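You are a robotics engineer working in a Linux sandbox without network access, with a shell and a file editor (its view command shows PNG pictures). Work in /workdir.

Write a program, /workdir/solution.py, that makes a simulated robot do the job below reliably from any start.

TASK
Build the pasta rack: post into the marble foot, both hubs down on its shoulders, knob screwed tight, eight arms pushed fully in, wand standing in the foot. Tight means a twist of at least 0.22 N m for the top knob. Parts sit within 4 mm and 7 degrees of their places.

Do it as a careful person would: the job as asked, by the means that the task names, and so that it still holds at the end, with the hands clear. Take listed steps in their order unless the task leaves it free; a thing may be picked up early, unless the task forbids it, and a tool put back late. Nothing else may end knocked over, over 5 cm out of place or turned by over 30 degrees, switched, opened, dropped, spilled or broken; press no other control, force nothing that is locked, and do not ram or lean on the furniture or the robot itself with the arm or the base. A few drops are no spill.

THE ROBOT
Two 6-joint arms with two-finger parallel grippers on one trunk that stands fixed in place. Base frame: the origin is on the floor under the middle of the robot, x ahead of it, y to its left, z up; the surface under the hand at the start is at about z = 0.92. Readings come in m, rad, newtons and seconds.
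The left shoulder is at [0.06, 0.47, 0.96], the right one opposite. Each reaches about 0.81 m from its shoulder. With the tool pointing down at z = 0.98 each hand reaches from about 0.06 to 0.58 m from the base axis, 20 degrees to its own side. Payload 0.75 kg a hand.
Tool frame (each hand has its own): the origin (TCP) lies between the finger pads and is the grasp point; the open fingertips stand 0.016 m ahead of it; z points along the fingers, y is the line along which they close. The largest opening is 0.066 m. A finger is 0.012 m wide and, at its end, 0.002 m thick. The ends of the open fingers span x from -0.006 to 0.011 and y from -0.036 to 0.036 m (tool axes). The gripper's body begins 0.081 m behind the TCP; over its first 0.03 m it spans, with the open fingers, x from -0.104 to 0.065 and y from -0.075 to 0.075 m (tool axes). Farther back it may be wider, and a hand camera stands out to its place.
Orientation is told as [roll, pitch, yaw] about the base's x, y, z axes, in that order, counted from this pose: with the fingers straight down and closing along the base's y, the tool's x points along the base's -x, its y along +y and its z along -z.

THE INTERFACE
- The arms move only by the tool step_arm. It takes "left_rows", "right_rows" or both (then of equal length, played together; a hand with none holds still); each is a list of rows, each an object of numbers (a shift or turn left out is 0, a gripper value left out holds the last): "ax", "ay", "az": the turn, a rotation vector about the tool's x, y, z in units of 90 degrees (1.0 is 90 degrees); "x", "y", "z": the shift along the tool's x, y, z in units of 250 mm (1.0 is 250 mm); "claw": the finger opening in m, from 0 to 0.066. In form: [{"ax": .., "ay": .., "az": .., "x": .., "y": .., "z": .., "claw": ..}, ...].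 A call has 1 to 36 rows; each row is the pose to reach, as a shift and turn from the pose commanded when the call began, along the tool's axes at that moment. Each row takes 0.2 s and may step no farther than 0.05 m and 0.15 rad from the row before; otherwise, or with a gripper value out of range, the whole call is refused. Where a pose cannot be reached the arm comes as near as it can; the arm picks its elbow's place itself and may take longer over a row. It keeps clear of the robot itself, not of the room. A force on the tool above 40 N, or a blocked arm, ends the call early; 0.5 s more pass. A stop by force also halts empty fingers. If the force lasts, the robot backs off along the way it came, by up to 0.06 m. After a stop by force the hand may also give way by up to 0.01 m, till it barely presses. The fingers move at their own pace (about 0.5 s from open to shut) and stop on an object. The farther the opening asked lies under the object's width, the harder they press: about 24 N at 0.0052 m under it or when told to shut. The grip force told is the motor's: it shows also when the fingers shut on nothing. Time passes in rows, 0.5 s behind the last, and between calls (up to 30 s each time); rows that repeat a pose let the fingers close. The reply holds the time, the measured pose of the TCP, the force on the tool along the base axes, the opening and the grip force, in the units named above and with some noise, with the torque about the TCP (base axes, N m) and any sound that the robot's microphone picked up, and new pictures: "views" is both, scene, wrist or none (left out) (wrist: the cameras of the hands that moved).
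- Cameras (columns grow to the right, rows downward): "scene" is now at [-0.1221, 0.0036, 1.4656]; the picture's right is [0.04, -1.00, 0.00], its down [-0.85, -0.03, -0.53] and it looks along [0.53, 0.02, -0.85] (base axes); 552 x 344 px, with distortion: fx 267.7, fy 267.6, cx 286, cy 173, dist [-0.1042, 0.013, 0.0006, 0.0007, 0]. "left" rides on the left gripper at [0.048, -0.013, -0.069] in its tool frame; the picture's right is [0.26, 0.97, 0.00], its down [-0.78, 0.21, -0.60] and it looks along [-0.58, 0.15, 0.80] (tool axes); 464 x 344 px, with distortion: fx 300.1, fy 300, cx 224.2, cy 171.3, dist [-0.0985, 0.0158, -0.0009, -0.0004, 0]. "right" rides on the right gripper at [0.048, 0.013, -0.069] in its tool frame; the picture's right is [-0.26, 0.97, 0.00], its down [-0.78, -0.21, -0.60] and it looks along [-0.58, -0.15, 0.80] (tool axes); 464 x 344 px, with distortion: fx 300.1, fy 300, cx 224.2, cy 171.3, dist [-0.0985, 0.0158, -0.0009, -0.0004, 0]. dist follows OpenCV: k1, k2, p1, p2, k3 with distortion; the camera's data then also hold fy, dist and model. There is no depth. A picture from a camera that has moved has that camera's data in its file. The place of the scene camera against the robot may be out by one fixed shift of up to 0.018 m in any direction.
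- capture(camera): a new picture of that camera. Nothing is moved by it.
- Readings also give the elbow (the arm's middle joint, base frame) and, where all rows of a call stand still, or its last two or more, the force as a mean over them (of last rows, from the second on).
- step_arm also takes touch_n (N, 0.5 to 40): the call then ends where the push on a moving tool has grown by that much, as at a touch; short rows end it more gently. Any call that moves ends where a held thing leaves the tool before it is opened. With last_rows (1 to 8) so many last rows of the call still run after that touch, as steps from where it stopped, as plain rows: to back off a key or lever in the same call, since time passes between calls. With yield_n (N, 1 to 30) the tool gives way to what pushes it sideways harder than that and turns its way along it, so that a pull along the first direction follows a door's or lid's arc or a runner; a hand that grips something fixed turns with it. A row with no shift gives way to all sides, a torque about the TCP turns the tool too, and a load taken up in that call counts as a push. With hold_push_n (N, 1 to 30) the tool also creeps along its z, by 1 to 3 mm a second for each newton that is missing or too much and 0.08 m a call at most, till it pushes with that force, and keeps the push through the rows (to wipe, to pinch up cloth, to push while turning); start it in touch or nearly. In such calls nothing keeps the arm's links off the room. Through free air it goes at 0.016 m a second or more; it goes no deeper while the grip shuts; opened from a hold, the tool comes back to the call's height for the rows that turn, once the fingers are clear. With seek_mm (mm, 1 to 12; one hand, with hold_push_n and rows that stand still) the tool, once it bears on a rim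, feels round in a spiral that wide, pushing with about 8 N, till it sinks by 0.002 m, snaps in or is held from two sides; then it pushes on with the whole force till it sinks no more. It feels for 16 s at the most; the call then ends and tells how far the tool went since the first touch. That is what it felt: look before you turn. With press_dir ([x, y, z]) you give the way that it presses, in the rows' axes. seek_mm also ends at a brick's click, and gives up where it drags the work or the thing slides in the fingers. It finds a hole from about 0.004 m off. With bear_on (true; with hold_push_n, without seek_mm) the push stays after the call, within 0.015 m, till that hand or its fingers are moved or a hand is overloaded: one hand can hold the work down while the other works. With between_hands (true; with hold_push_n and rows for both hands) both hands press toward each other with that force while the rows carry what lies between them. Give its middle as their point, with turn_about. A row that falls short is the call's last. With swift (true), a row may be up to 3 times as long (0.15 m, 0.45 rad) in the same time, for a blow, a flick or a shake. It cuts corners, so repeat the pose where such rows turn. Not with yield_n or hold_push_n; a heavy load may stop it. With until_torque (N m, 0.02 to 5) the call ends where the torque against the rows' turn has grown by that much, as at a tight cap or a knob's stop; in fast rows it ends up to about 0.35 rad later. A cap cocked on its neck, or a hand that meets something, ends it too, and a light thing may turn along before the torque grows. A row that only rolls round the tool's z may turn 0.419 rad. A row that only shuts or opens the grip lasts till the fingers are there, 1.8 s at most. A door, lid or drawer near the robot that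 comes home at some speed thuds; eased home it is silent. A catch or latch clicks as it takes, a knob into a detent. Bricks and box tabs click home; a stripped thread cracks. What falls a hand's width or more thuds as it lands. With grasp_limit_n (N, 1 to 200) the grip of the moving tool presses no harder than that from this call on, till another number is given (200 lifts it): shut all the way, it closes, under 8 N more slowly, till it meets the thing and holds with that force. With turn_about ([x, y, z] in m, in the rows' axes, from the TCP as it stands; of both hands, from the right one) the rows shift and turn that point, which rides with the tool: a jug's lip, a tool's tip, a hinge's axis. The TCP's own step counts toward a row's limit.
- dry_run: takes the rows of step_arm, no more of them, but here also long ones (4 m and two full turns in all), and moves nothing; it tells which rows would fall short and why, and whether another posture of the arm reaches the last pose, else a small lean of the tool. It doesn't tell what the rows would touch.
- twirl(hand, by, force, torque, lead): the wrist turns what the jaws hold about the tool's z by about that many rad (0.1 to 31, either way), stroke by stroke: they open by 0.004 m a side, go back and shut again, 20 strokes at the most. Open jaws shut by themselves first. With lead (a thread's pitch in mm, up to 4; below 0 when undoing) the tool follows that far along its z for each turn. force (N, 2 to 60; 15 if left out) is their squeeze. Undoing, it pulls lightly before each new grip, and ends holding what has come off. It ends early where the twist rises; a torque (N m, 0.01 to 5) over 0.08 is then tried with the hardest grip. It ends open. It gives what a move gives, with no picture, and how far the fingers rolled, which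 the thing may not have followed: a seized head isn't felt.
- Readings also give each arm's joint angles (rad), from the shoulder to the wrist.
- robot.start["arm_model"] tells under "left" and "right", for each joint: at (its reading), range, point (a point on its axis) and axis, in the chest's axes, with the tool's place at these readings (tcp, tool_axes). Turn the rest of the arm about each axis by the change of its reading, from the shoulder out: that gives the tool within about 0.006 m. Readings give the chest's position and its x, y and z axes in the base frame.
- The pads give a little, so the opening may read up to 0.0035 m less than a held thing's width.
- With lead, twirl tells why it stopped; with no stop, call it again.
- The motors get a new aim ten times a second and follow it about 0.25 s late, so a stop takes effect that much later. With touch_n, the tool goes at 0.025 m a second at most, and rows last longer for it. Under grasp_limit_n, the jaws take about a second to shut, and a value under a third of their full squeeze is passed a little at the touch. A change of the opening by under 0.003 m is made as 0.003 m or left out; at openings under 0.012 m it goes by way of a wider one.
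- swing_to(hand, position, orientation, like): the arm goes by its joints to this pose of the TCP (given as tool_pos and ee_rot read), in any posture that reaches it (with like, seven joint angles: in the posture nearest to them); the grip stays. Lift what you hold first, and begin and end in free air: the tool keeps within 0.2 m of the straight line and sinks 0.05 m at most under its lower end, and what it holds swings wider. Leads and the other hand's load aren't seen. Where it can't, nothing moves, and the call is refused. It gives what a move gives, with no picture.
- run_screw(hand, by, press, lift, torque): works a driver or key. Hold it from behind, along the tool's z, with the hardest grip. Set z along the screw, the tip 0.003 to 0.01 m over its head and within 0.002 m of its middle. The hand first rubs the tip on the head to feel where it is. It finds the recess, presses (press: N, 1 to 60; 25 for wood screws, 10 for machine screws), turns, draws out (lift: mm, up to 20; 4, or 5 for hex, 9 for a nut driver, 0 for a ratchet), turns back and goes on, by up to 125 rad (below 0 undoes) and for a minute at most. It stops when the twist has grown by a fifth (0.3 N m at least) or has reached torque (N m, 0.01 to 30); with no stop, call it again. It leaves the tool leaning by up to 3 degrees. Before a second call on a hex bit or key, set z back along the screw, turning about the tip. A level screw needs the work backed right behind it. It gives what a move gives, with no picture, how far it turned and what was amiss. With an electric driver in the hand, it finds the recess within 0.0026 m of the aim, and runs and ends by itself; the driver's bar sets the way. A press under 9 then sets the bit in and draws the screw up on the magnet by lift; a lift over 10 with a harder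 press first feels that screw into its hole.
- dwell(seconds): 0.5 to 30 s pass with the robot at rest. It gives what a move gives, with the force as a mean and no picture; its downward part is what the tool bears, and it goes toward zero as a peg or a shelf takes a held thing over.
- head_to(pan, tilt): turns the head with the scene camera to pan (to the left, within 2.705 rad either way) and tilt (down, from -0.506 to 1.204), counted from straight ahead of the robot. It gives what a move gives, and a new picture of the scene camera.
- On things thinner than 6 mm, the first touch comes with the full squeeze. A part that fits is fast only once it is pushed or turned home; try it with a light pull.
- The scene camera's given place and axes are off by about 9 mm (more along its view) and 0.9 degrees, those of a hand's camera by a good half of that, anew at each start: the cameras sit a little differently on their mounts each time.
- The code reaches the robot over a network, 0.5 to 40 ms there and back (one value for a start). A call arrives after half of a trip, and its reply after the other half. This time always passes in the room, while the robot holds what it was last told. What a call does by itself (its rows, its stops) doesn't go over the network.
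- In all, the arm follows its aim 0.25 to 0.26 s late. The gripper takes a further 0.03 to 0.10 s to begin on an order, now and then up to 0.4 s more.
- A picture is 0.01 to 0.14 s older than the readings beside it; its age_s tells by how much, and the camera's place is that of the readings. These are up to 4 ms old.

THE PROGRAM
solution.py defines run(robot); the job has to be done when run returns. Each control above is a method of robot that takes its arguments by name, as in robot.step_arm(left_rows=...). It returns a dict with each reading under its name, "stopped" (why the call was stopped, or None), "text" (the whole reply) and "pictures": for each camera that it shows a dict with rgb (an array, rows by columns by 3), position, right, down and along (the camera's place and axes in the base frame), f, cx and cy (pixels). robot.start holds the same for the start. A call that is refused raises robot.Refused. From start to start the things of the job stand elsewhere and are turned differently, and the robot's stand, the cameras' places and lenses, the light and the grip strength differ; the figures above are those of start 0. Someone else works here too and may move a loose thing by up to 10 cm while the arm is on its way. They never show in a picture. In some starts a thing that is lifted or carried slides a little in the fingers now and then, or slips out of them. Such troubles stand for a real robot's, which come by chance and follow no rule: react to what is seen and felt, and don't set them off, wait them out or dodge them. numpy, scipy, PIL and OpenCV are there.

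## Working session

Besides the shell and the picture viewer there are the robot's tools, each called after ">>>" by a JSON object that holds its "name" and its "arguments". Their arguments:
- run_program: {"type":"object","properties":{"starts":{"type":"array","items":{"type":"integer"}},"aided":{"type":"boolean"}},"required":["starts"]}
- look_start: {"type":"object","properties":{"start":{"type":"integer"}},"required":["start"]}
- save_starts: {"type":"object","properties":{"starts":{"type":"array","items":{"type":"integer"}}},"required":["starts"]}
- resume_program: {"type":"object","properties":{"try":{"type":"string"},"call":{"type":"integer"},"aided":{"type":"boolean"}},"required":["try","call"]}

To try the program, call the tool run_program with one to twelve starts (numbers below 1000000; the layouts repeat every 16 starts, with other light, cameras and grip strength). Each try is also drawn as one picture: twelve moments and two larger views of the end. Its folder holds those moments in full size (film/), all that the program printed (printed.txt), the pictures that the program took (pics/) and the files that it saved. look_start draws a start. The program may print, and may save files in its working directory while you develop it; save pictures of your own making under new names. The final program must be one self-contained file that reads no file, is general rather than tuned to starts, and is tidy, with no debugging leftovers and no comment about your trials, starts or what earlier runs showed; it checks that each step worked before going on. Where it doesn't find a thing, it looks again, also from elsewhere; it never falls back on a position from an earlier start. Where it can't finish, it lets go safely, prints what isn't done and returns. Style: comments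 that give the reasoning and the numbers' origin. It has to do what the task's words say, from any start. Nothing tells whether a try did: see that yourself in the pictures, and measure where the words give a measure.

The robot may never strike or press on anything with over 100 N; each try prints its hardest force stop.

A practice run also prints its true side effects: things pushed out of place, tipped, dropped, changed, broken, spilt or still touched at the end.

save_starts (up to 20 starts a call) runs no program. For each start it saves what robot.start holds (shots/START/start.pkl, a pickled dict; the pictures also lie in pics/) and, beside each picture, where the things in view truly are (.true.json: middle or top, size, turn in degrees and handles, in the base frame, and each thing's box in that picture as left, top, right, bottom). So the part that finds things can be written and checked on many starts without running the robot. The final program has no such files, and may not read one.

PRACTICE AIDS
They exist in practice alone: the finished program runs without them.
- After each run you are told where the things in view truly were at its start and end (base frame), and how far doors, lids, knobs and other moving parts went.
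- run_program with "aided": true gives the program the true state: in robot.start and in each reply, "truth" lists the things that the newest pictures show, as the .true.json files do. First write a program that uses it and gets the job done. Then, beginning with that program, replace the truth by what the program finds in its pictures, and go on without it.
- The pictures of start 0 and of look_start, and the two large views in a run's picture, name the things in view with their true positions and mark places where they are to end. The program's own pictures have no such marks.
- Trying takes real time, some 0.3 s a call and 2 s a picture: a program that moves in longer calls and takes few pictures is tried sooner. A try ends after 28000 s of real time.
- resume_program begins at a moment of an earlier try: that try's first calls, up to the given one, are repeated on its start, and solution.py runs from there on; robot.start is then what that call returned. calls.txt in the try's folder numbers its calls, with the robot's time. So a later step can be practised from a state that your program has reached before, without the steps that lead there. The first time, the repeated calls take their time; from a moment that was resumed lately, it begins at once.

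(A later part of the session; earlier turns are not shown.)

```bash
cd /workdir; ls; wc -l src/*.py
```

```text
build.py
pics
runs
shots
solution.py
src
start0
tmp
   109 src/a_math.py
   175 src/b_shapes.py
   193 src/c_belief.py
   132 src/d_space.py
   125 src/e_motion.py
   351 src/f_vision.py
   139 src/g_finding.py
   139 src/h_parts.py
   406 src/i_hands.py
   128 src/j_fitting.py
    99 src/k_screwing.py
   263 src/l_job.py
  2259 total
```

```bash
cd /workdir; cat src/a_math.py src/b_shapes.py src/c_belief.py
```

```text
from collections import Counter, namedtuple
from functools import lru_cache
from itertools import product

import cv2
import numpy as np
from scipy.linalg import block_diag
from scipy.spatial.transform import Rotation

MM = 0.001
DEG = np.pi / 180
UP = np.array([0.0, 0.0, 1.0])
TABLE = 0.92


# ---------------------------------------------------------------------------------------------
# Poses: 4 x 4 matrices. A "twist" is [shift, rotation vector] in the pose's own axes.
# ---------------------------------------------------------------------------------------------

def turn(axis, angle):
    """The pose (or a stack of them) that is turned about the x, y or z axis."""
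    angle = np.asarray(angle, float)
    i, j = {'x': (1, 2), 'y': (2, 0), 'z': (0, 1)}[axis]
    T = np.tile(np.eye(4), angle.shape + (1, 1))
    T[..., i, i] = T[..., j, j] = np.cos(angle)
    T[..., j, i] = np.sin(angle)
    T[..., i, j] = -T[..., j, i]
    return T


def spins(count):
    return turn('z', np.arange(count) * 2 * np.pi / count)


def pose(position=(0, 0, 0), rotation=None):
    position = np.asarray(position, float)
    T = np.tile(np.eye(4), position.shape[:-1] + (1, 1))
    T[..., :3, 3] = position
    if rotation is not None:
        T[..., :3, :3] = rotation
    return T


def rot_exp(vector):
    return Rotation.from_rotvec(vector).as_matrix()


def rot_log(matrix):
    return Rotation.from_matrix(matrix).as_rotvec()


def inverse(T):
    back = np.swapaxes(T[..., :3, :3], -1, -2)
    return pose(-(back @ T[..., :3, 3:])[..., 0], back)


def carry(T, points):
    return np.asarray(points, float) @ T[:3, :3].T + T[:3, 3]


def shifted(T, shift):
    """T moved by a shift that is given in the outer frame."""
    return pose(T[..., :3, 3] + shift, T[..., :3, :3])


def twisted(T, twist):
    return T @ pose(twist[..., :3], rot_exp(twist[..., 3:]))


def twist_between(A, B):
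    D = inverse(A) @ B
    return np.concatenate([D[..., :3, 3], rot_log(D[..., :3, :3])], -1)


def adjoint(T):
    """Takes a small twist in T's axes to the outer frame, told about that frame's origin."""
    R, A = T[:3, :3], np.zeros((6, 6))
    A[:3, :3] = A[3:, 3:] = R
    A[:3, 3:] = np.cross(T[:3, 3], R.T).T
    return A


def axes_along(z, x):
    """The rotation whose z axis is z and whose x axis comes nearest to x."""
    z = unit(z)
    y = unit(np.cross(z, x))
    return np.stack([np.cross(y, z), y, np.broadcast_to(z, y.shape)], -1)


def spread(shift, angle):
    """Six standard deviations of a twist, from mm and degrees."""
    return np.r_[np.broadcast_to(shift, 3) * MM, np.broadcast_to(angle, 3) * DEG]


def norm(v):
    return np.linalg.norm(v, axis=-1)


def unit(v):
    v = np.asarray(v, float)
    return v / np.maximum(norm(v), 1e-12)[..., None]


def wrap(angle, period=2 * np.pi):
    return (angle + period / 2) % period - period / 2


def heading(v):
    return np.arctan2(v[..., 1], v[..., 0])
# ---------------------------------------------------------------------------------------------
# Shapes. All sizes are in mm here and were measured in close pictures of the parts.
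# ---------------------------------------------------------------------------------------------

class Shape:
    """Edges for the cameras to look for, and boxes for what it hides or may bump into."""

    def __init__(self, girth=1000):
        self.girth = girth * MM          # its smallest width, by which a camera tells its distance
        self.points, self.tangents = np.zeros((0, 3)), np.zeros((0, 3))
        self.boxes, self.halves, self.rounds = np.zeros((0, 4, 4)), np.zeros((0, 3)), np.zeros(0, bool)
        self.profile = self.sides = None

    def edge(self, points, tangents):
        self.points = np.vstack([self.points, points * MM])
        self.tangents = np.vstack([self.tangents, np.broadcast_to(unit(tangents), points.shape)])

    def line(self, a, b, count):
        a, b = np.array(a, float), np.array(b, float)
        self.edge(a + (0.05 + 0.9 * (np.arange(count)[:, None] + 0.5) / count) * (b - a), b - a)

    def square(self, width, z, count, yaw=0.0):
        corners = carry(turn('z', yaw), [(x * width / 2, y * width / 2, z) for x, y in CORNERS])
        for i in range(4):
            self.line(corners[i - 1], corners[i], count)

    def ring(self, T, radius, count):
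        around = turn('z', np.arange(count) * 2 * np.pi / count)
        self.edge(carry(T, radius * around[:, :3, 0]), around[:, :3, 1] @ T[:3, :3].T)

    def box(self, low, high, yaw=0.0, round_=False):
        low, high = np.array(low) * MM, np.array(high) * MM
        self.boxes = np.concatenate([self.boxes, [turn('z', yaw) @ pose((low + high) / 2)]])
        self.halves, self.rounds = np.vstack([self.halves, (high - low) / 2]), np.r_[self.rounds, round_]
        return self

    def drum(self, radius, z0, z1):
        return self.box((-radius, -radius, z0), (radius, radius, z1), round_=True)

    def block(self, width, z0, z1, across, along, rims, yaw=0.0):
        for z in rims:
            self.square(width, z, across, yaw)
        for x, y in CORNERS:
            ends = [(x * width / 2, y * width / 2, z) for z in (z0, z1)]
            self.line(*carry(turn('z', yaw), ends), along)
        self.box((-width / 2, -width / 2, z0), (width / 2, width / 2, z1), yaw)

    def lathe(self, profile, spacing, around):
        """A turned shape from (radius, z) corners, of which only the outline is looked for."""
        self.profile, sides = np.array(profile) * MM, []
        for (r0, z0), (r1, z1) in zip(profile, profile[1:]):
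            count = int((z1 - z0) / spacing + 0.4)
            for t in (np.arange(count) + 0.5) / max(count, 1):
                sides.append(((r0 + t * (r1 - r0)) * MM, (z0 + t * (z1 - z0)) * MM, (r1 - r0) / (z1 - z0)))
        self.sides = np.array(sides)
        for radius, z in profile:
            self.ring(pose(z * UP), radius, around)
        return self

    def corners(self, T):
        """Sixteen points round each of its boxes and drums, at the pose T."""
        square = np.repeat(CORNERS, 2, 0)
        rims = np.where(self.rounds[:, None, None], spins(8)[:, :2, 0], square)
        points = np.concatenate([np.insert(rims, 2, z, -1) for z in (-1, 1)], 1) * self.halves[:, None]
        boxes = T @ self.boxes
        return points @ np.swapaxes(boxes[:, :3, :3], 1, 2) + boxes[:, None, :3, 3]

    def outline(self, eye):
        """Points on the edges and their directions, for an eye at this place."""
        if self.profile is None:
            return self.points, self.tangents
        points, tangents = [self.points], [self.tangents]
        r, z, slope = self.sides.T
        graze = (r + slope * (eye[2] - z)) / max(norm(eye[:2]), 1e-6)
        for way in (1, -1):
            a = heading(eye) + way * np.arccos(np.clip(graze, -1, 1))
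            points.append(np.c_[r * np.cos(a), r * np.sin(a), z][abs(graze) < 0.97])
            tangents.append(unit(np.c_[slope * np.cos(a), slope * np.sin(a), np.ones_like(a)])[abs(graze) < 0.97])
        points, tangents = np.vstack(points), np.vstack(tangents)
        # A point is on the outline if the line of sight through it misses the body.
        along = self.profile[:, 0].max() * np.sinh(np.linspace(-3, 3, 25)) / 4
        sight = points[:, None] + along[:, None] * unit(points - eye)[:, None]
        radii, heights = self.profile.T
        depth = np.minimum(np.interp(sight[..., 2], heights, radii) - norm(sight[..., :2]),
                           np.minimum(sight[..., 2] - heights[0], heights[-1] - sight[..., 2]))
        keep = depth.max(1) < 0.1 * MM
        return points[keep], tangents[keep]


CORNERS = ((1, 1), (-1, 1), (-1, -1), (1, -1))
FOOT_TOP, TENON, SHOULDERS, POST_TOP, STUD_TIP = 35, 28, (220, 285), 314, 328
WAND_HOLE = (52, -52)
HUB, HUB_TOP, ROD, WAND, KNOB_TOP = 64, 30, 140, 165, 38
THREAD = 6      # the knob slides down the stud till it is this far over the hub; then the thread begins


def foot_shape():
    shape = Shape(150)
    shape.block(150, 0, FOOT_TOP, 14, 3, (0, FOOT_TOP))
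    shape.square(19, FOOT_TOP, 4)
    shape.ring(pose(WAND_HOLE + (FOOT_TOP,)), 5.4, 10)
    return shape


def post_shape():
    """From the tenon's end up. The last square step is turned by 45 degrees."""
    shape = Shape(26)
    shape.block(17.7, 0, TENON, 3, 4, (0,))
    shape.block(26, TENON, SHOULDERS[0], 3, 16, (TENON, SHOULDERS[0]))
    shape.block(19.6, *SHOULDERS, 3, 8, SHOULDERS[1:])
    shape.block(12.8, SHOULDERS[1], POST_TOP, 2, 4, (POST_TOP,), 45 * DEG)
    return shape.drum(3, POST_TOP, STUD_TIP)


def hub_shape(hole):
    """About its middle, for it is the same either way up."""
    shape = Shape(45)
    shape.block(HUB, -HUB_TOP / 2, HUB_TOP / 2, 8, 4, (-HUB_TOP / 2, HUB_TOP / 2))
    for way in (1, -1):
        shape.square(hole, way * HUB_TOP / 2, 4)
    for k in range(4):
        shape.ring(turn('z', k * np.pi / 2) @ pose((HUB / 2, 0, 0)) @ turn('y', np.pi / 2), 5.7, 10)
    return shape


def rod_shape():
    shape = Shape(11).drum(5.5, -ROD / 2, ROD / 2)
    return shape.lathe([(4.05, -ROD / 2), (5.5, 2 - ROD / 2), (5.5, ROD / 2 - 2), (4.05, ROD / 2)], 9, 12)


def wand_shape():
    """About its middle, the head at +z."""
    shape = Shape(10).drum(5, -WAND / 2, 55).drum(7, 55, WAND / 2)
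    return shape.lathe([(3.3, -WAND / 2), (5.05, -80.5), (5.05, 52.3), (7.1, 56.8), (7.1, 78.6), (4.4, WAND / 2)], 9, 12)


def knob_shape():
    shape = Shape(30).drum(12, 0, 6).drum(9, 6, 18).drum(17, 18, KNOB_TOP)
    return shape.lathe([(11.9, 0), (11.9, 2.7), (9, 8.3), (9.1, 15), (15.8, 21.1), (17, 31.9), (12, 38.4)], 3, 24)


def rest_shape():
    """The rods lie along its x axis, across two rails."""
    shape = Shape().box((-50, -155, 0), (50, 155, 4))
    for way in (1, -1):
        shape.box((way * 35 - 4, -155, 4), (way * 35 + 4, 155, 21))
    return shape


@lru_cache(64)
def fingers_shape(width):
    """Both fingers at this opening (m), in tool axes. The lines are their outlines in their own
    camera, and the hulls what they cover there."""
    shape = Shape()
    shape.hulls = []
    for way in (1, -1):
        def place(*points):
            return (np.array(points) + (0, width / MM / 2, 0)) * (1, way, 1)
        shape.line(*place((8.74, 2.10, 15), (15.91, 17.03, -20)), 14)
        shape.line(*place((9, -0.09, 15.34), (0.5, -0.09, 15.34)), 5)
        shape.line(*place((-1.09, -0.18, 15), (-19.11, 4.85, -35)), 14)
        for x0, x1, thick, z0, z1 in ((-6, 11, 5, 8, 16), (-8, 13, 10, -4, 8), (-14, 17, 17, -20, -4),
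                                      (-21, 25, 28, -45, -20), (-21, 32, 36, -81, -45)):
            shape.box(*np.sort(place((x0, 0, z0), (x1, thick, z1)), 0))
        shape.hulls += [MM * place((10.5, -1, 16), (10.5, 2, 16), (-1, -1, 16), (-1, 2, 16),
                                   (25, -1, -45), (25, 21, -45), (-21, -1, -55), (-10, 21, -55)),
                        MM * place(*[(x, y, z) for x, z in ((25, -43), (32, -52), (25, -70), (0, -70)) for y in (-1, 34)])]
    return shape


# The arm's links, each in its own frame. The gripper's body is as the task tells it.
UPPER_ARM = Shape().box((-40, -50, 0), (75, 50, 345))
FOREARM = Shape().box((-40, -50, -35), (40, 50, 325))
GRIPPER = Shape().box((-40, -75, -115), (40, 75, -81)).box((-104, -35, -140), (0, 35, -81))
GRIPPER.box((0, -35, -125), (65, 35, -69)).box((-45, -50, -225), (45, 50, -115))
# ---------------------------------------------------------------------------------------------
# What the robot believes. The arms are several degrees off their readings, so their errors, the
# cameras' mounts and the places of all parts are estimated together, in one Kalman filter.
# ---------------------------------------------------------------------------------------------

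class Belief:
    def __init__(self):
        self.mean, self.cov = np.zeros(0), np.zeros((0, 0))

    def enrol(self, sigmas):
        slot = slice(len(self.mean), len(self.mean) + len(sigmas))
        self.mean = np.pad(self.mean, (0, len(sigmas)))
        self.cov = np.pad(self.cov, (0, len(sigmas)))
        self.fade(slot, 0.0, np.diag(np.square(sigmas)))
        return slot

    def fade(self, slot, keep, doubt):
        """Keep this share of what is known of a slot, and add new doubt."""
        self.mean[slot] *= keep
        self.cov[slot] *= keep
        self.cov[:, slot] *= keep
        self.cov[slot, slot] += doubt


class Thing:
    """A part. Its pose is held in its parent's frame: a hand, another part or (None) the room."""

    def __init__(self, belief, name, shape):
        self.belief, self.name, self.shape = belief, name, shape
        self.slot = belief.enrol(np.zeros(6))
        self.parent = self.anchor = self.play = self.seat = None
        self.sought = True      # not seen where it was last; it still counts as in the way there

    @property
    def known(self):
        return self.anchor is not None and getattr(self.parent, 'known', True)

    @property
    def missing(self):
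        return self.sought or not self.known

    def put(self, parent, local, doubt, play=np.zeros(6), frame=np.eye(4)):
        """Doubt: how well this pose is known. Play: how a small knock moves it. Both are standard
        deviations in a frame that is given in the thing's own."""
        self.parent, self.anchor, self.seat, self.sought = parent, local, None, False
        doubt, self.play = (adjoint(frame) @ np.diag(s ** 2) @ adjoint(frame).T for s in (doubt, play))
        self.belief.fade(self.slot, 0.0, doubt)

    def loosen(self, knocks):
        self.belief.fade(self.slot, 1.0, knocks ** 2 * self.play)

    def joined(self):
        """It and what it is seated in, down to the foot: a knock at it may move any of these."""
        return [self] + (self.parent.joined() if self.seat else [])

    def shake(self):
        """The doubt that one knock adds to its pose, in its own axes."""
        carries = [(adjoint(inverse(self.pose()) @ member.pose()), member.play) for member in self.joined()]
        return sum(A @ play @ A.T for A, play in carries)

    def local(self):
        return twisted(self.anchor, self.belief.mean[self.slot])

    def pose(self):
        return self.parent.pose() @ self.local() if self.parent else self.local()

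    def jacobian(self):
        """How its pose follows the belief, as twists in the base frame."""
        J = self.parent.jacobian() if self.parent else np.zeros((6, len(self.belief.mean)))
        J[:, self.slot] += adjoint(self.pose())
        return J


# The chain of either arm, from robot.start["arm_model"]; the right is the left's mirror image.
# The readings have a seventh joint, the third, that never moves.
SIDES = {'left': -1, 'right': 1}
MOVING = [0, 1, 3, 4, 5, 6]
ELBOW, FORE, HAND = np.array([0.059549, 0, 0.3]), 0.3, 0.1997
ELBOW_KINK = np.arctan2(ELBOW[0], ELBOW[2])
# The joints' ranges less 0.05 rad for their lag; the elbow also stays 0.13 rad short of straight.
LOWEST = np.array([-3.0, -1.76, ELBOW_KINK + 0.13, -3.0, -1.78, -3.0])
HIGHEST = np.array([3.0, 1.17, 3.05, 3.0, 2.15, 3.0])
FINGERS_DOWN = np.diag([-1.0, 1.0, -1.0])
WIDE_OPEN = 0.066


def links(side, q):
    """The frames behind each of the six joints, from the shoulder; the last is the tool's."""
    q = np.moveaxis(np.asarray(q, float), -1, 0)
    waist = turn('z', side * q[0])
    upper = waist @ turn('y', q[1])
    fore = upper @ pose(ELBOW) @ turn('y', q[2])
    rolled = fore @ pose(FORE * UP) @ turn('z', side * q[3])
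    bent = rolled @ turn('y', q[4])
    return waist, upper, fore, rolled, bent, bent @ turn('z', side * q[5]) @ pose(HAND * UP)


def postures(side, T):
    """The two sets of joint angles (elbow up, wrist either way) for a tool pose, or NaN."""
    wrist = T[..., :3, 3] - HAND * T[..., :3, 2]
    out, upper = norm(wrist[..., :2]), norm(ELBOW)
    fold = ((wrist ** 2).sum(-1) - upper ** 2 - FORE ** 2) / (2 * upper * FORE)
    fold = np.arccos(np.where(abs(fold) < 1, fold, np.nan))
    lean = np.arctan2(out, wrist[..., 2]) - np.arctan2(FORE * np.sin(fold), upper + FORE * np.cos(fold))
    M = inverse(turn('z', heading(wrist)) @ turn('y', lean + fold)) @ T
    return np.stack([np.stack([
        side * heading(wrist), lean - ELBOW_KINK, fold + ELBOW_KINK,
        side * np.arctan2(way * M[..., 1, 2], way * M[..., 0, 2]),
        way * np.arccos(np.clip(M[..., 2, 2], -1, 1)),
        side * np.arctan2(way * M[..., 2, 1], -way * M[..., 2, 0])], -1) for way in (1, -1)], -2)


def joint_twists(side, frames):
    """What a turn of each joint does, as twists in the frames' outer frame."""
    axes = np.array([f[:3, k] * (side if k == 2 else 1) for f, k in zip(frames, (2, 1, 1, 2, 1, 2))])
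    return np.c_[np.cross([f[:3, 3] for f in frames], axes), axes].T


class Arm:
    # What is left over after joint offsets and the shoulder's place: it changes with the posture.
    SLOP = spread(0.45, 0.1)
    # The cameras' nominal places on the grippers, as the readings give them.
    MOUNTS = {'left': pose((0.04813, -0.01279, -0.06997), rot_exp([-0.54348, -0.41855, 1.26322])),
              'right': pose((0.04801, 0.01254, -0.06979), rot_exp([-0.44817, -0.58284, 1.75862]))}

    def __init__(self, belief, name):
        self.belief, self.name, self.side = belief, name, SIDES[name]
        self.shoulder = pose((0.06, -0.47 * self.side, 0.96))
        self.offsets = belief.enrol(np.array([1.2, 1.0, 1.2, 3.0, 3.0, 3.5]) * DEG)
        self.base = belief.enrol(spread(5, (0.45, 0.45, 0)))
        self.slop = belief.enrol(self.SLOP)
        self.mount = belief.enrol(spread((3.5, 4, 7), 0.45))
        self.fingers = Thing(belief, 'fingers', None)
        self.fingers.put(self, np.eye(4), spread(0.05, 0.02))
        self.q = self.aim = self.width = self.grip = self.force = self.moment = None
        self.claw = self.opening = self.held_width = WIDE_OPEN

    def read(self, reply):
        """Take up new readings. The told TCP is finer than the told joints, so it refines them."""
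        told = {key[len(self.name) + 1:]: value for key, value in reply.items() if key.startswith(self.name + '_')}
        q = np.array(told['joint angles'])[MOVING]
        frames = [self.shoulder @ f for f in links(self.side, q)]
        tool = pose(told['tool_pos'], Rotation.from_euler('xyz', told['ee_rot']).as_matrix() @ FINGERS_DOWN)
        weight = 1 / spread(0.08, 0.04)
        J = adjoint(inverse(frames[-1])) @ joint_twists(self.side, frames) * weight[:, None]
        q += np.linalg.solve(J.T @ J + np.eye(6) / 0.0006 ** 2, J.T @ (weight * twist_between(frames[-1], tool)))
        if self.q is not None:
            keep = np.exp(-norm(q - self.q) / 1.5)
            self.belief.fade(self.slop, keep, np.diag(self.SLOP ** 2) * (1 - keep ** 2))
        self.q, self.width, self.grip = q, told['gripper_width'], told['finger_force']
        self.force, self.moment = np.array(told.get('mean force', told['wrist_force'])), np.array(told['moment'])
        self.fingers.shape = fingers_shape(self.width)

    def true_base(self):
        return twisted(self.shoulder, self.belief.mean[self.base])

    def frames(self, q):
        base = self.true_base()
        return [base @ f for f in links(self.side, q + self.belief.mean[self.offsets])]

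    def pose(self, q=None):
        """Where the tool truly is at these readings."""
        return twisted(self.frames(self.q if q is None else q)[-1], self.belief.mean[self.slop])

    def jacobian(self, q=None):
        frames = self.frames(self.q if q is None else q)
        J = np.zeros((6, len(self.belief.mean)))
        J[:, self.offsets] = joint_twists(self.side, frames)
        J[:, self.base] = adjoint(self.shoulder)
        J[:, self.slop] = adjoint(frames[-1])
        return J

    def lens(self):
        return twisted(self.MOUNTS[self.name], self.belief.mean[self.mount])

    def solve(self, T):
        """The two readings at which the tool truly is at T; NaN for one that is out of range."""
        slop = twisted(np.eye(4), self.belief.mean[self.slop])
        q = wrap(postures(self.side, inverse(self.true_base()) @ T @ inverse(slop)) - self.belief.mean[self.offsets])
        return np.where(((q > LOWEST) & (q < HIGHEST)).all(-1, keepdims=True), q, np.nan)

    def solve_near(self, T, q):
        """The reading for T in the posture of q, or NaN."""
        both = self.solve(T)
        gaps = np.nan_to_num(abs(both - q[..., None, :]).max(-1), nan=9.0)
        best = np.take_along_axis(both, gaps.argmin(-1)[..., None, None], -2)[..., 0, :]
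        return np.where(gaps.min(-1)[..., None] < 1.4, best, np.nan)

    def ease(self, q):
        """How far (rad) a posture is from joint stops and from a straight wrist or elbow."""
        true = q + self.belief.mean[self.offsets]
        return np.nan_to_num(np.min([(q - LOWEST).min(-1), (HIGHEST - q).min(-1), true[..., 2] - LOWEST[2],
                                     abs(true[..., 4]) - 0.15, abs(q[..., 4]) - 0.15], 0), nan=-1.0)
```

```bash
cd /workdir; cat src/d_space.py src/e_motion.py
```

```text
# ---------------------------------------------------------------------------------------------
# Free space. Everything is a set of boxes, and ways are planned in joint space.
# ---------------------------------------------------------------------------------------------

class Stuck(Exception):
    """A step didn't work; the caller may look again and try anew."""


FAR = 0.04      # gaps are only worked out up to this
# Besides the worktop and the robot's own stand: the kitchen's things stand behind the parts, a
# row of low ones first, then jugs and machines. Their zones are kept free as a whole.
WORKTOP = Shape().box((200, -1200, 0), (1500, 1200, 920))
ROOM = Shape().box((-400, -700, 0), (200, 700, 890)).box((-400, -130, 0), (0, 130, 1700))
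ROOM.box((690, -900, 0), (1500, 900, 1400)).box((540, -900, 0), (700, -230, 1090))
BACK_ROW = Shape().box((550, -230, 0), (700, 900, 990))
PLINTH = Shape().box((-170, -90, -80), (90, 90, 45))


def boxes_of(shape, T):
    return T[..., None, :, :] @ shape.boxes, shape.halves


def joined(sets):
    return np.concatenate([s[0] for s in sets], -3), np.concatenate([s[1] for s in sets])


def gaps_between(moving, others):
    """For each of n placings of a set of boxes, its least gap to the other boxes.

    The gap is the widest separation along the 15 axes that can part two boxes."""
    (A, half_a), (B, half_b) = moving, others
    B = np.broadcast_to(B, (len(A),) + B.shape[-3:])
    reach_a, reach_b = (np.einsum('nkij,kj->nki', abs(T[..., :3, :3]), h) for T, h in ((A, half_a), (B, half_b)))
    apart = abs(A[:, :, None, :3, 3] - B[:, None, :, :3, 3]) - reach_a[:, :, None] - reach_b[:, None]
    n, i, j = np.nonzero((apart < FAR).all(-1))
    D = inverse(A[n, i]) @ B[n, j]
    own, their = np.broadcast_to(np.eye(3), (len(n), 3, 3)), np.swapaxes(D[:, :3, :3], 1, 2)
    axes = unit(np.concatenate([own, their, np.cross(own[:, :, None], their[:, None]).reshape(-1, 9, 3)], 1))
    gap = (abs(axes @ D[:, :3, 3:]) - abs(axes) @ half_a[i, :, None]
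           - abs(axes @ D[:, :3, :3]) @ half_b[j, :, None])[..., 0]
    least = np.full(len(A), FAR)
    np.minimum.at(least, n, np.where(norm(axes) > 0.5, gap, -1.0).max(1))
    return least


def hand_boxes(tool, width):
    """The gripper's body and its fingers, as two sets."""
    return boxes_of(GRIPPER, tool), boxes_of(fingers_shape(width), tool)


def arm_boxes(arm, q, width):
    frames = arm.frames(q)
    return joined([boxes_of(UPPER_ARM, frames[1]), boxes_of(FOREARM, frames[2]), *hand_boxes(frames[-1], width)])


class Space:
    """What one arm may bump into, with the fingers this wide and these (shape, pose) loads."""

    def __init__(self, arm, obstacles, width, loads=(), touched=()):
        self.arm, self.width, self.loads = arm, width, loads
        self.obstacles = joined(obstacles)
        self.touched = joined(touched) if touched else None     # these only fingers and load may touch
        self.plinth = boxes_of(PLINTH, arm.shoulder)

    def gaps(self, q, fine=1):
        """The least gap at each posture; that of fingers and load counts fine times."""
        frames = self.arm.frames(np.atleast_2d(q))
        body, fingers = hand_boxes(frames[-1], self.width)
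        upper, fore = boxes_of(UPPER_ARM, frames[1]), boxes_of(FOREARM, frames[2])
        loads = [boxes_of(shape, frames[-1] @ T) for shape, T in self.loads]
        hand = joined([body, fingers] + loads)
        gaps = [gaps_between(joined([upper, fore, body]), self.obstacles),
                gaps_between(joined([fingers] + loads), self.obstacles) * fine,
                gaps_between(hand, self.plinth), gaps_between(hand, upper)]
        if loads:
            gaps.append(gaps_between(joined(loads), fore))
        if self.touched:
            gaps.append(gaps_between(joined([upper, fore, body]), self.touched))
        return np.min(gaps, 0)

    def route(self, start, goal, margin, random):
        """Joint angles to go by, from start to goal (RRT-connect, then shortcuts), or None."""
        ends = np.array([start, goal])
        at_ends = np.minimum(self.gaps(ends) - 1.5 * MM, margin)

        def free(a, b):
            q = np.linspace(a, b, int(abs(b - a) @ SWEEP / 0.012) + 2)
            # Near its ends a way may be as tight as they are.
            from_ends = abs(q[:, None] - ends) @ SWEEP
            needed = np.minimum(margin, (at_ends + 0.1 * np.maximum(from_ends - 0.03, 0)).min(1))
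            return all((self.gaps(q[part]) >= needed[part]).all()
                       for part in (slice(2, None, 5), np.arange(len(q)) % 5 != 2) if len(q[part]))

        if free(start, goal):
            return [start, goal]
        trees = [([start], [None]), ([goal], [None])]
        for attempt in range(900):
            (nodes, parents), (others, _) = trees[attempt % 2], trees[1 - attempt % 2]
            wish = np.clip(start + random.random() * (goal - start) + random.normal(size=6) * ROAM, LOWEST, HIGHEST)
            near = int((abs(nodes - wish) @ SWEEP).argmin())
            new = nodes[near] + (wish - nodes[near]) * min(1, random.uniform(0.05, 0.4) / (abs(wish - nodes[near]) @ SWEEP))
            if not free(nodes[near], new):
                continue
            nodes.append(new)
            parents.append(near)
            meet = int((abs(others - new) @ SWEEP).argmin())
            if free(new, others[meet]):
                way = []
                for (nodes, parents), k in zip(trees, (len(nodes) - 1, meet)[::1 - 2 * (attempt % 2)]):
                    way.reverse()
                    while k is not None:
                        way.append(nodes[k])
                        k = parents[k]
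                return self.shortened(way, free)
        return None

    @staticmethod
    def shortened(way, free):
        short, k = [way[0]], 0
        while k < len(way) - 1:
            k = next(j for j in range(len(way) - 1, k, -1) if j == k + 1 or free(way[k], way[j]))
            short.append(way[k])
        for _ in range(3):
            for k in range(1, len(short) - 1):
                nearer = short[k] + 0.35 * ((short[k - 1] + short[k + 1]) / 2 - short[k])
                if free(short[k - 1], nearer) and free(nearer, short[k + 1]):
                    short[k] = nearer
        return short


SWEEP = np.array([0.6, 0.6, 0.45, 0.2, 0.22, 0.12])     # m that the hand sweeps per rad of each joint
ROAM = np.array([0.4, 0.5, 0.5, 0.8, 0.8, 0.8])
# ---------------------------------------------------------------------------------------------
# Moving. A joint stands still while its aim moves within a band of friction, and trails the aim
# by that band's edge. So every aim is set ahead by the edge, and the edges are learnt as it goes.
# ---------------------------------------------------------------------------------------------

class Motion:
    BAND = np.array([0.002, 0.013, 0.007, 0.002, 0.004, 0.002])     # half its width, in rad
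    STILL = 0.00015 / SWEEP

    def __init__(self, robot, arms):
        self.robot, self.arms = robot, arms
        self.reply = None
        self.edges = {arm: np.zeros((2, 6)) for arm in arms}        # learnt, going up and down
        self.ways = {arm: np.zeros(6) for arm in arms}
        self.take(robot.start)

    def take(self, reply):
        self.reply = reply
        for arm in self.arms:
            arm.read(reply)

    def lag(self, arm, q, ways):
        """Reading minus aim for joints that have last moved these ways (1, -1 or 0: not known)."""
        _, _, fore, rolled, _, tool = links(arm.side, q)
        out = [float(f[:3, 3] @ turn('z', arm.side * q[0])[:3, 0]) for f in (fore, rolled, tool)]
        sag = np.array([0, 0.02 * out[0] + 0.02 * out[1] + 0.012 * out[2], 0.0065, 0, 0, 0])
        up, down = self.edges[arm]
        return sag - ways * self.BAND + (up + down) / 2 + ways * (up - down) / 2

    def told_pose(self, arm, q):
        return arm.shoulder @ links(arm.side, q)[-1]

    def sync(self, arm):
        """Make the aim known again: swing_to is the one call that takes it outright."""
        aim = np.clip(arm.q - self.lag(arm, arm.q, np.zeros(6)), LOWEST, HIGHEST)
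        T = self.told_pose(arm, aim)
        angles = Rotation.from_matrix(T[:3, :3] @ FINGERS_DOWN).as_euler('xyz')
        try:
            self.take(self.robot.swing_to(hand=arm.name, position=T[:3, 3].tolist(), orientation=angles.tolist(),
                                          like=np.insert(aim, 2, 0.0).tolist()))
        except self.robot.Refused:
            aim = arm.q.copy()      # which is where a stop leaves it
        arm.aim, self.ways[arm] = aim, np.zeros(6)

    def play(self, arm, aims, **options):
        """Send joint aims as rows, split to stay under 0.05 m and 0.15 rad a row and 36 a call."""
        rows = [arm.aim]
        for aim in aims:
            step = twist_between(self.told_pose(arm, rows[-1]), self.told_pose(arm, aim))
            count = int(max(norm(step[:3]) / 0.04, norm(step[3:]) / 0.125, abs(aim - rows[-1]).max() / 0.16)) + 1
            rows += list(np.linspace(rows[-1], aim, count + 1)[1:])
        views = options.pop('views', 'none')
        for first in range(1, len(rows), 36):
            batch = np.array(rows[first:first + 36])
            steps = twist_between(self.told_pose(arm, arm.aim), self.told_pose(arm, batch))
            steps /= [0.25] * 3 + [np.pi / 2] * 3
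            sent = [dict(zip(('x', 'y', 'z', 'ax', 'ay', 'az'), step.tolist()), claw=arm.claw) for step in steps]
            self.take(self.robot.step_arm(**{arm.name + '_rows': sent}, **options,
                                          views=views if first + 36 >= len(rows) else 'none'))
            arm.aim = batch[-1]
            short = any(key.startswith(arm.name + ' hand') for key in self.reply)
            if self.reply['stopped'] or short or abs(arm.q - arm.aim).max() > 0.3:
                arm.aim, self.ways[arm] = None, np.zeros(6)
                raise Stuck(f'the {arm.name} arm was stopped: {self.reply["stopped"] or "out of reach"}')

    def follow(self, arm, path, hold=0, learn=0.6, **options):
        """Lead the joints through these readings, one row each, then hold still for some rows."""
        if arm.aim is None:
            self.sync(arm)
        at, aim, ways, aims = arm.q, arm.aim, self.ways[arm], []
        for q in path:
            moves = abs(q - at) > self.STILL
            ways = np.where(moves, np.sign(q - at), ways)
            aim, at = np.where(moves, q - self.lag(arm, q, ways), aim), np.where(moves, q, at)
            aims.append(aim)
        moved, travel = at != arm.q, norm(at - arm.q)
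        self.play(arm, aims + [aim] * hold, **options)
        self.ways[arm] = ways
        surprise = np.where(moved, arm.q - aim - self.lag(arm, arm.q, ways), 0) * learn
        # After a long way the sag has changed, which moves both edges; else only the one in use.
        shared = min(travel / 0.5, 0.7)
        self.edges[arm] += surprise * np.array([np.where(ways > 0, 1, shared), np.where(ways < 0, 1, shared)])
        self.edges[arm] = np.clip(self.edges[arm], -0.025, 0.025)

    def travel(self, arm, way, **options):
        """Go along a planned way, with a halt at each corner so that it isn't cut."""
        path = []
        for a, b in zip(way, way[1:]):
            tools = self.told_pose(arm, np.linspace(a, b, 9))
            steps = twist_between(tools[:-1], tools[1:])
            count = int(8 * max(norm(steps[:, :3]).max() / 0.036, norm(steps[:, 3:]).max() / 0.115)) + 2
            path += [a + (b - a) * t for t in np.r_[0.3, 1:count, count - 0.3, count, count] / count]
        self.follow(arm, path, **options)

    def line(self, arm, goal, step):
        """Readings along the straight way to a true pose, in steps (m) of at most this length."""
        start = arm.pose()
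        whole = twist_between(start, goal)
        count = int(max(norm(whole[:3]), 0.2 * norm(whole[3:])) / step) + 1
        path = [arm.q]
        for T in twisted(start, np.arange(1, count + 1)[:, None] / count * whole):
            path.append(arm.solve_near(T, path[-1]))
        if np.isnan(path).any():
            raise Stuck(f'the {arm.name} arm cannot go straight to its goal')
        return path[1:]

    def glide(self, arm, goal, step=0.012, **options):
        self.follow(arm, self.line(arm, goal, step), **options)

    def miss(self, arm, goal, point=(0, 0, 0)):
        """How far a point that rides with the tool is from its goal; 1 degree counts as 1.5 mm."""
        tool = arm.pose()
        return max(norm(carry(tool, point) - carry(goal, point)), norm(twist_between(tool, goal)[3:]) * 1.5 * MM / DEG)

    def settle(self, arm, goal, within=0.4 * MM, point=(0, 0, 0), tries=5):
        for _ in range(tries):
            if self.miss(arm, goal, point) < within:
                break
            self.glide(arm, goal, hold=1)

    def fingers(self, arm, width, rows=3, **options):
        if arm.aim is None:
            self.sync(arm)
        arm.claw = float(np.clip(width, 0, WIDE_OPEN))
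        self.play(arm, [arm.aim] * rows, **options)
```

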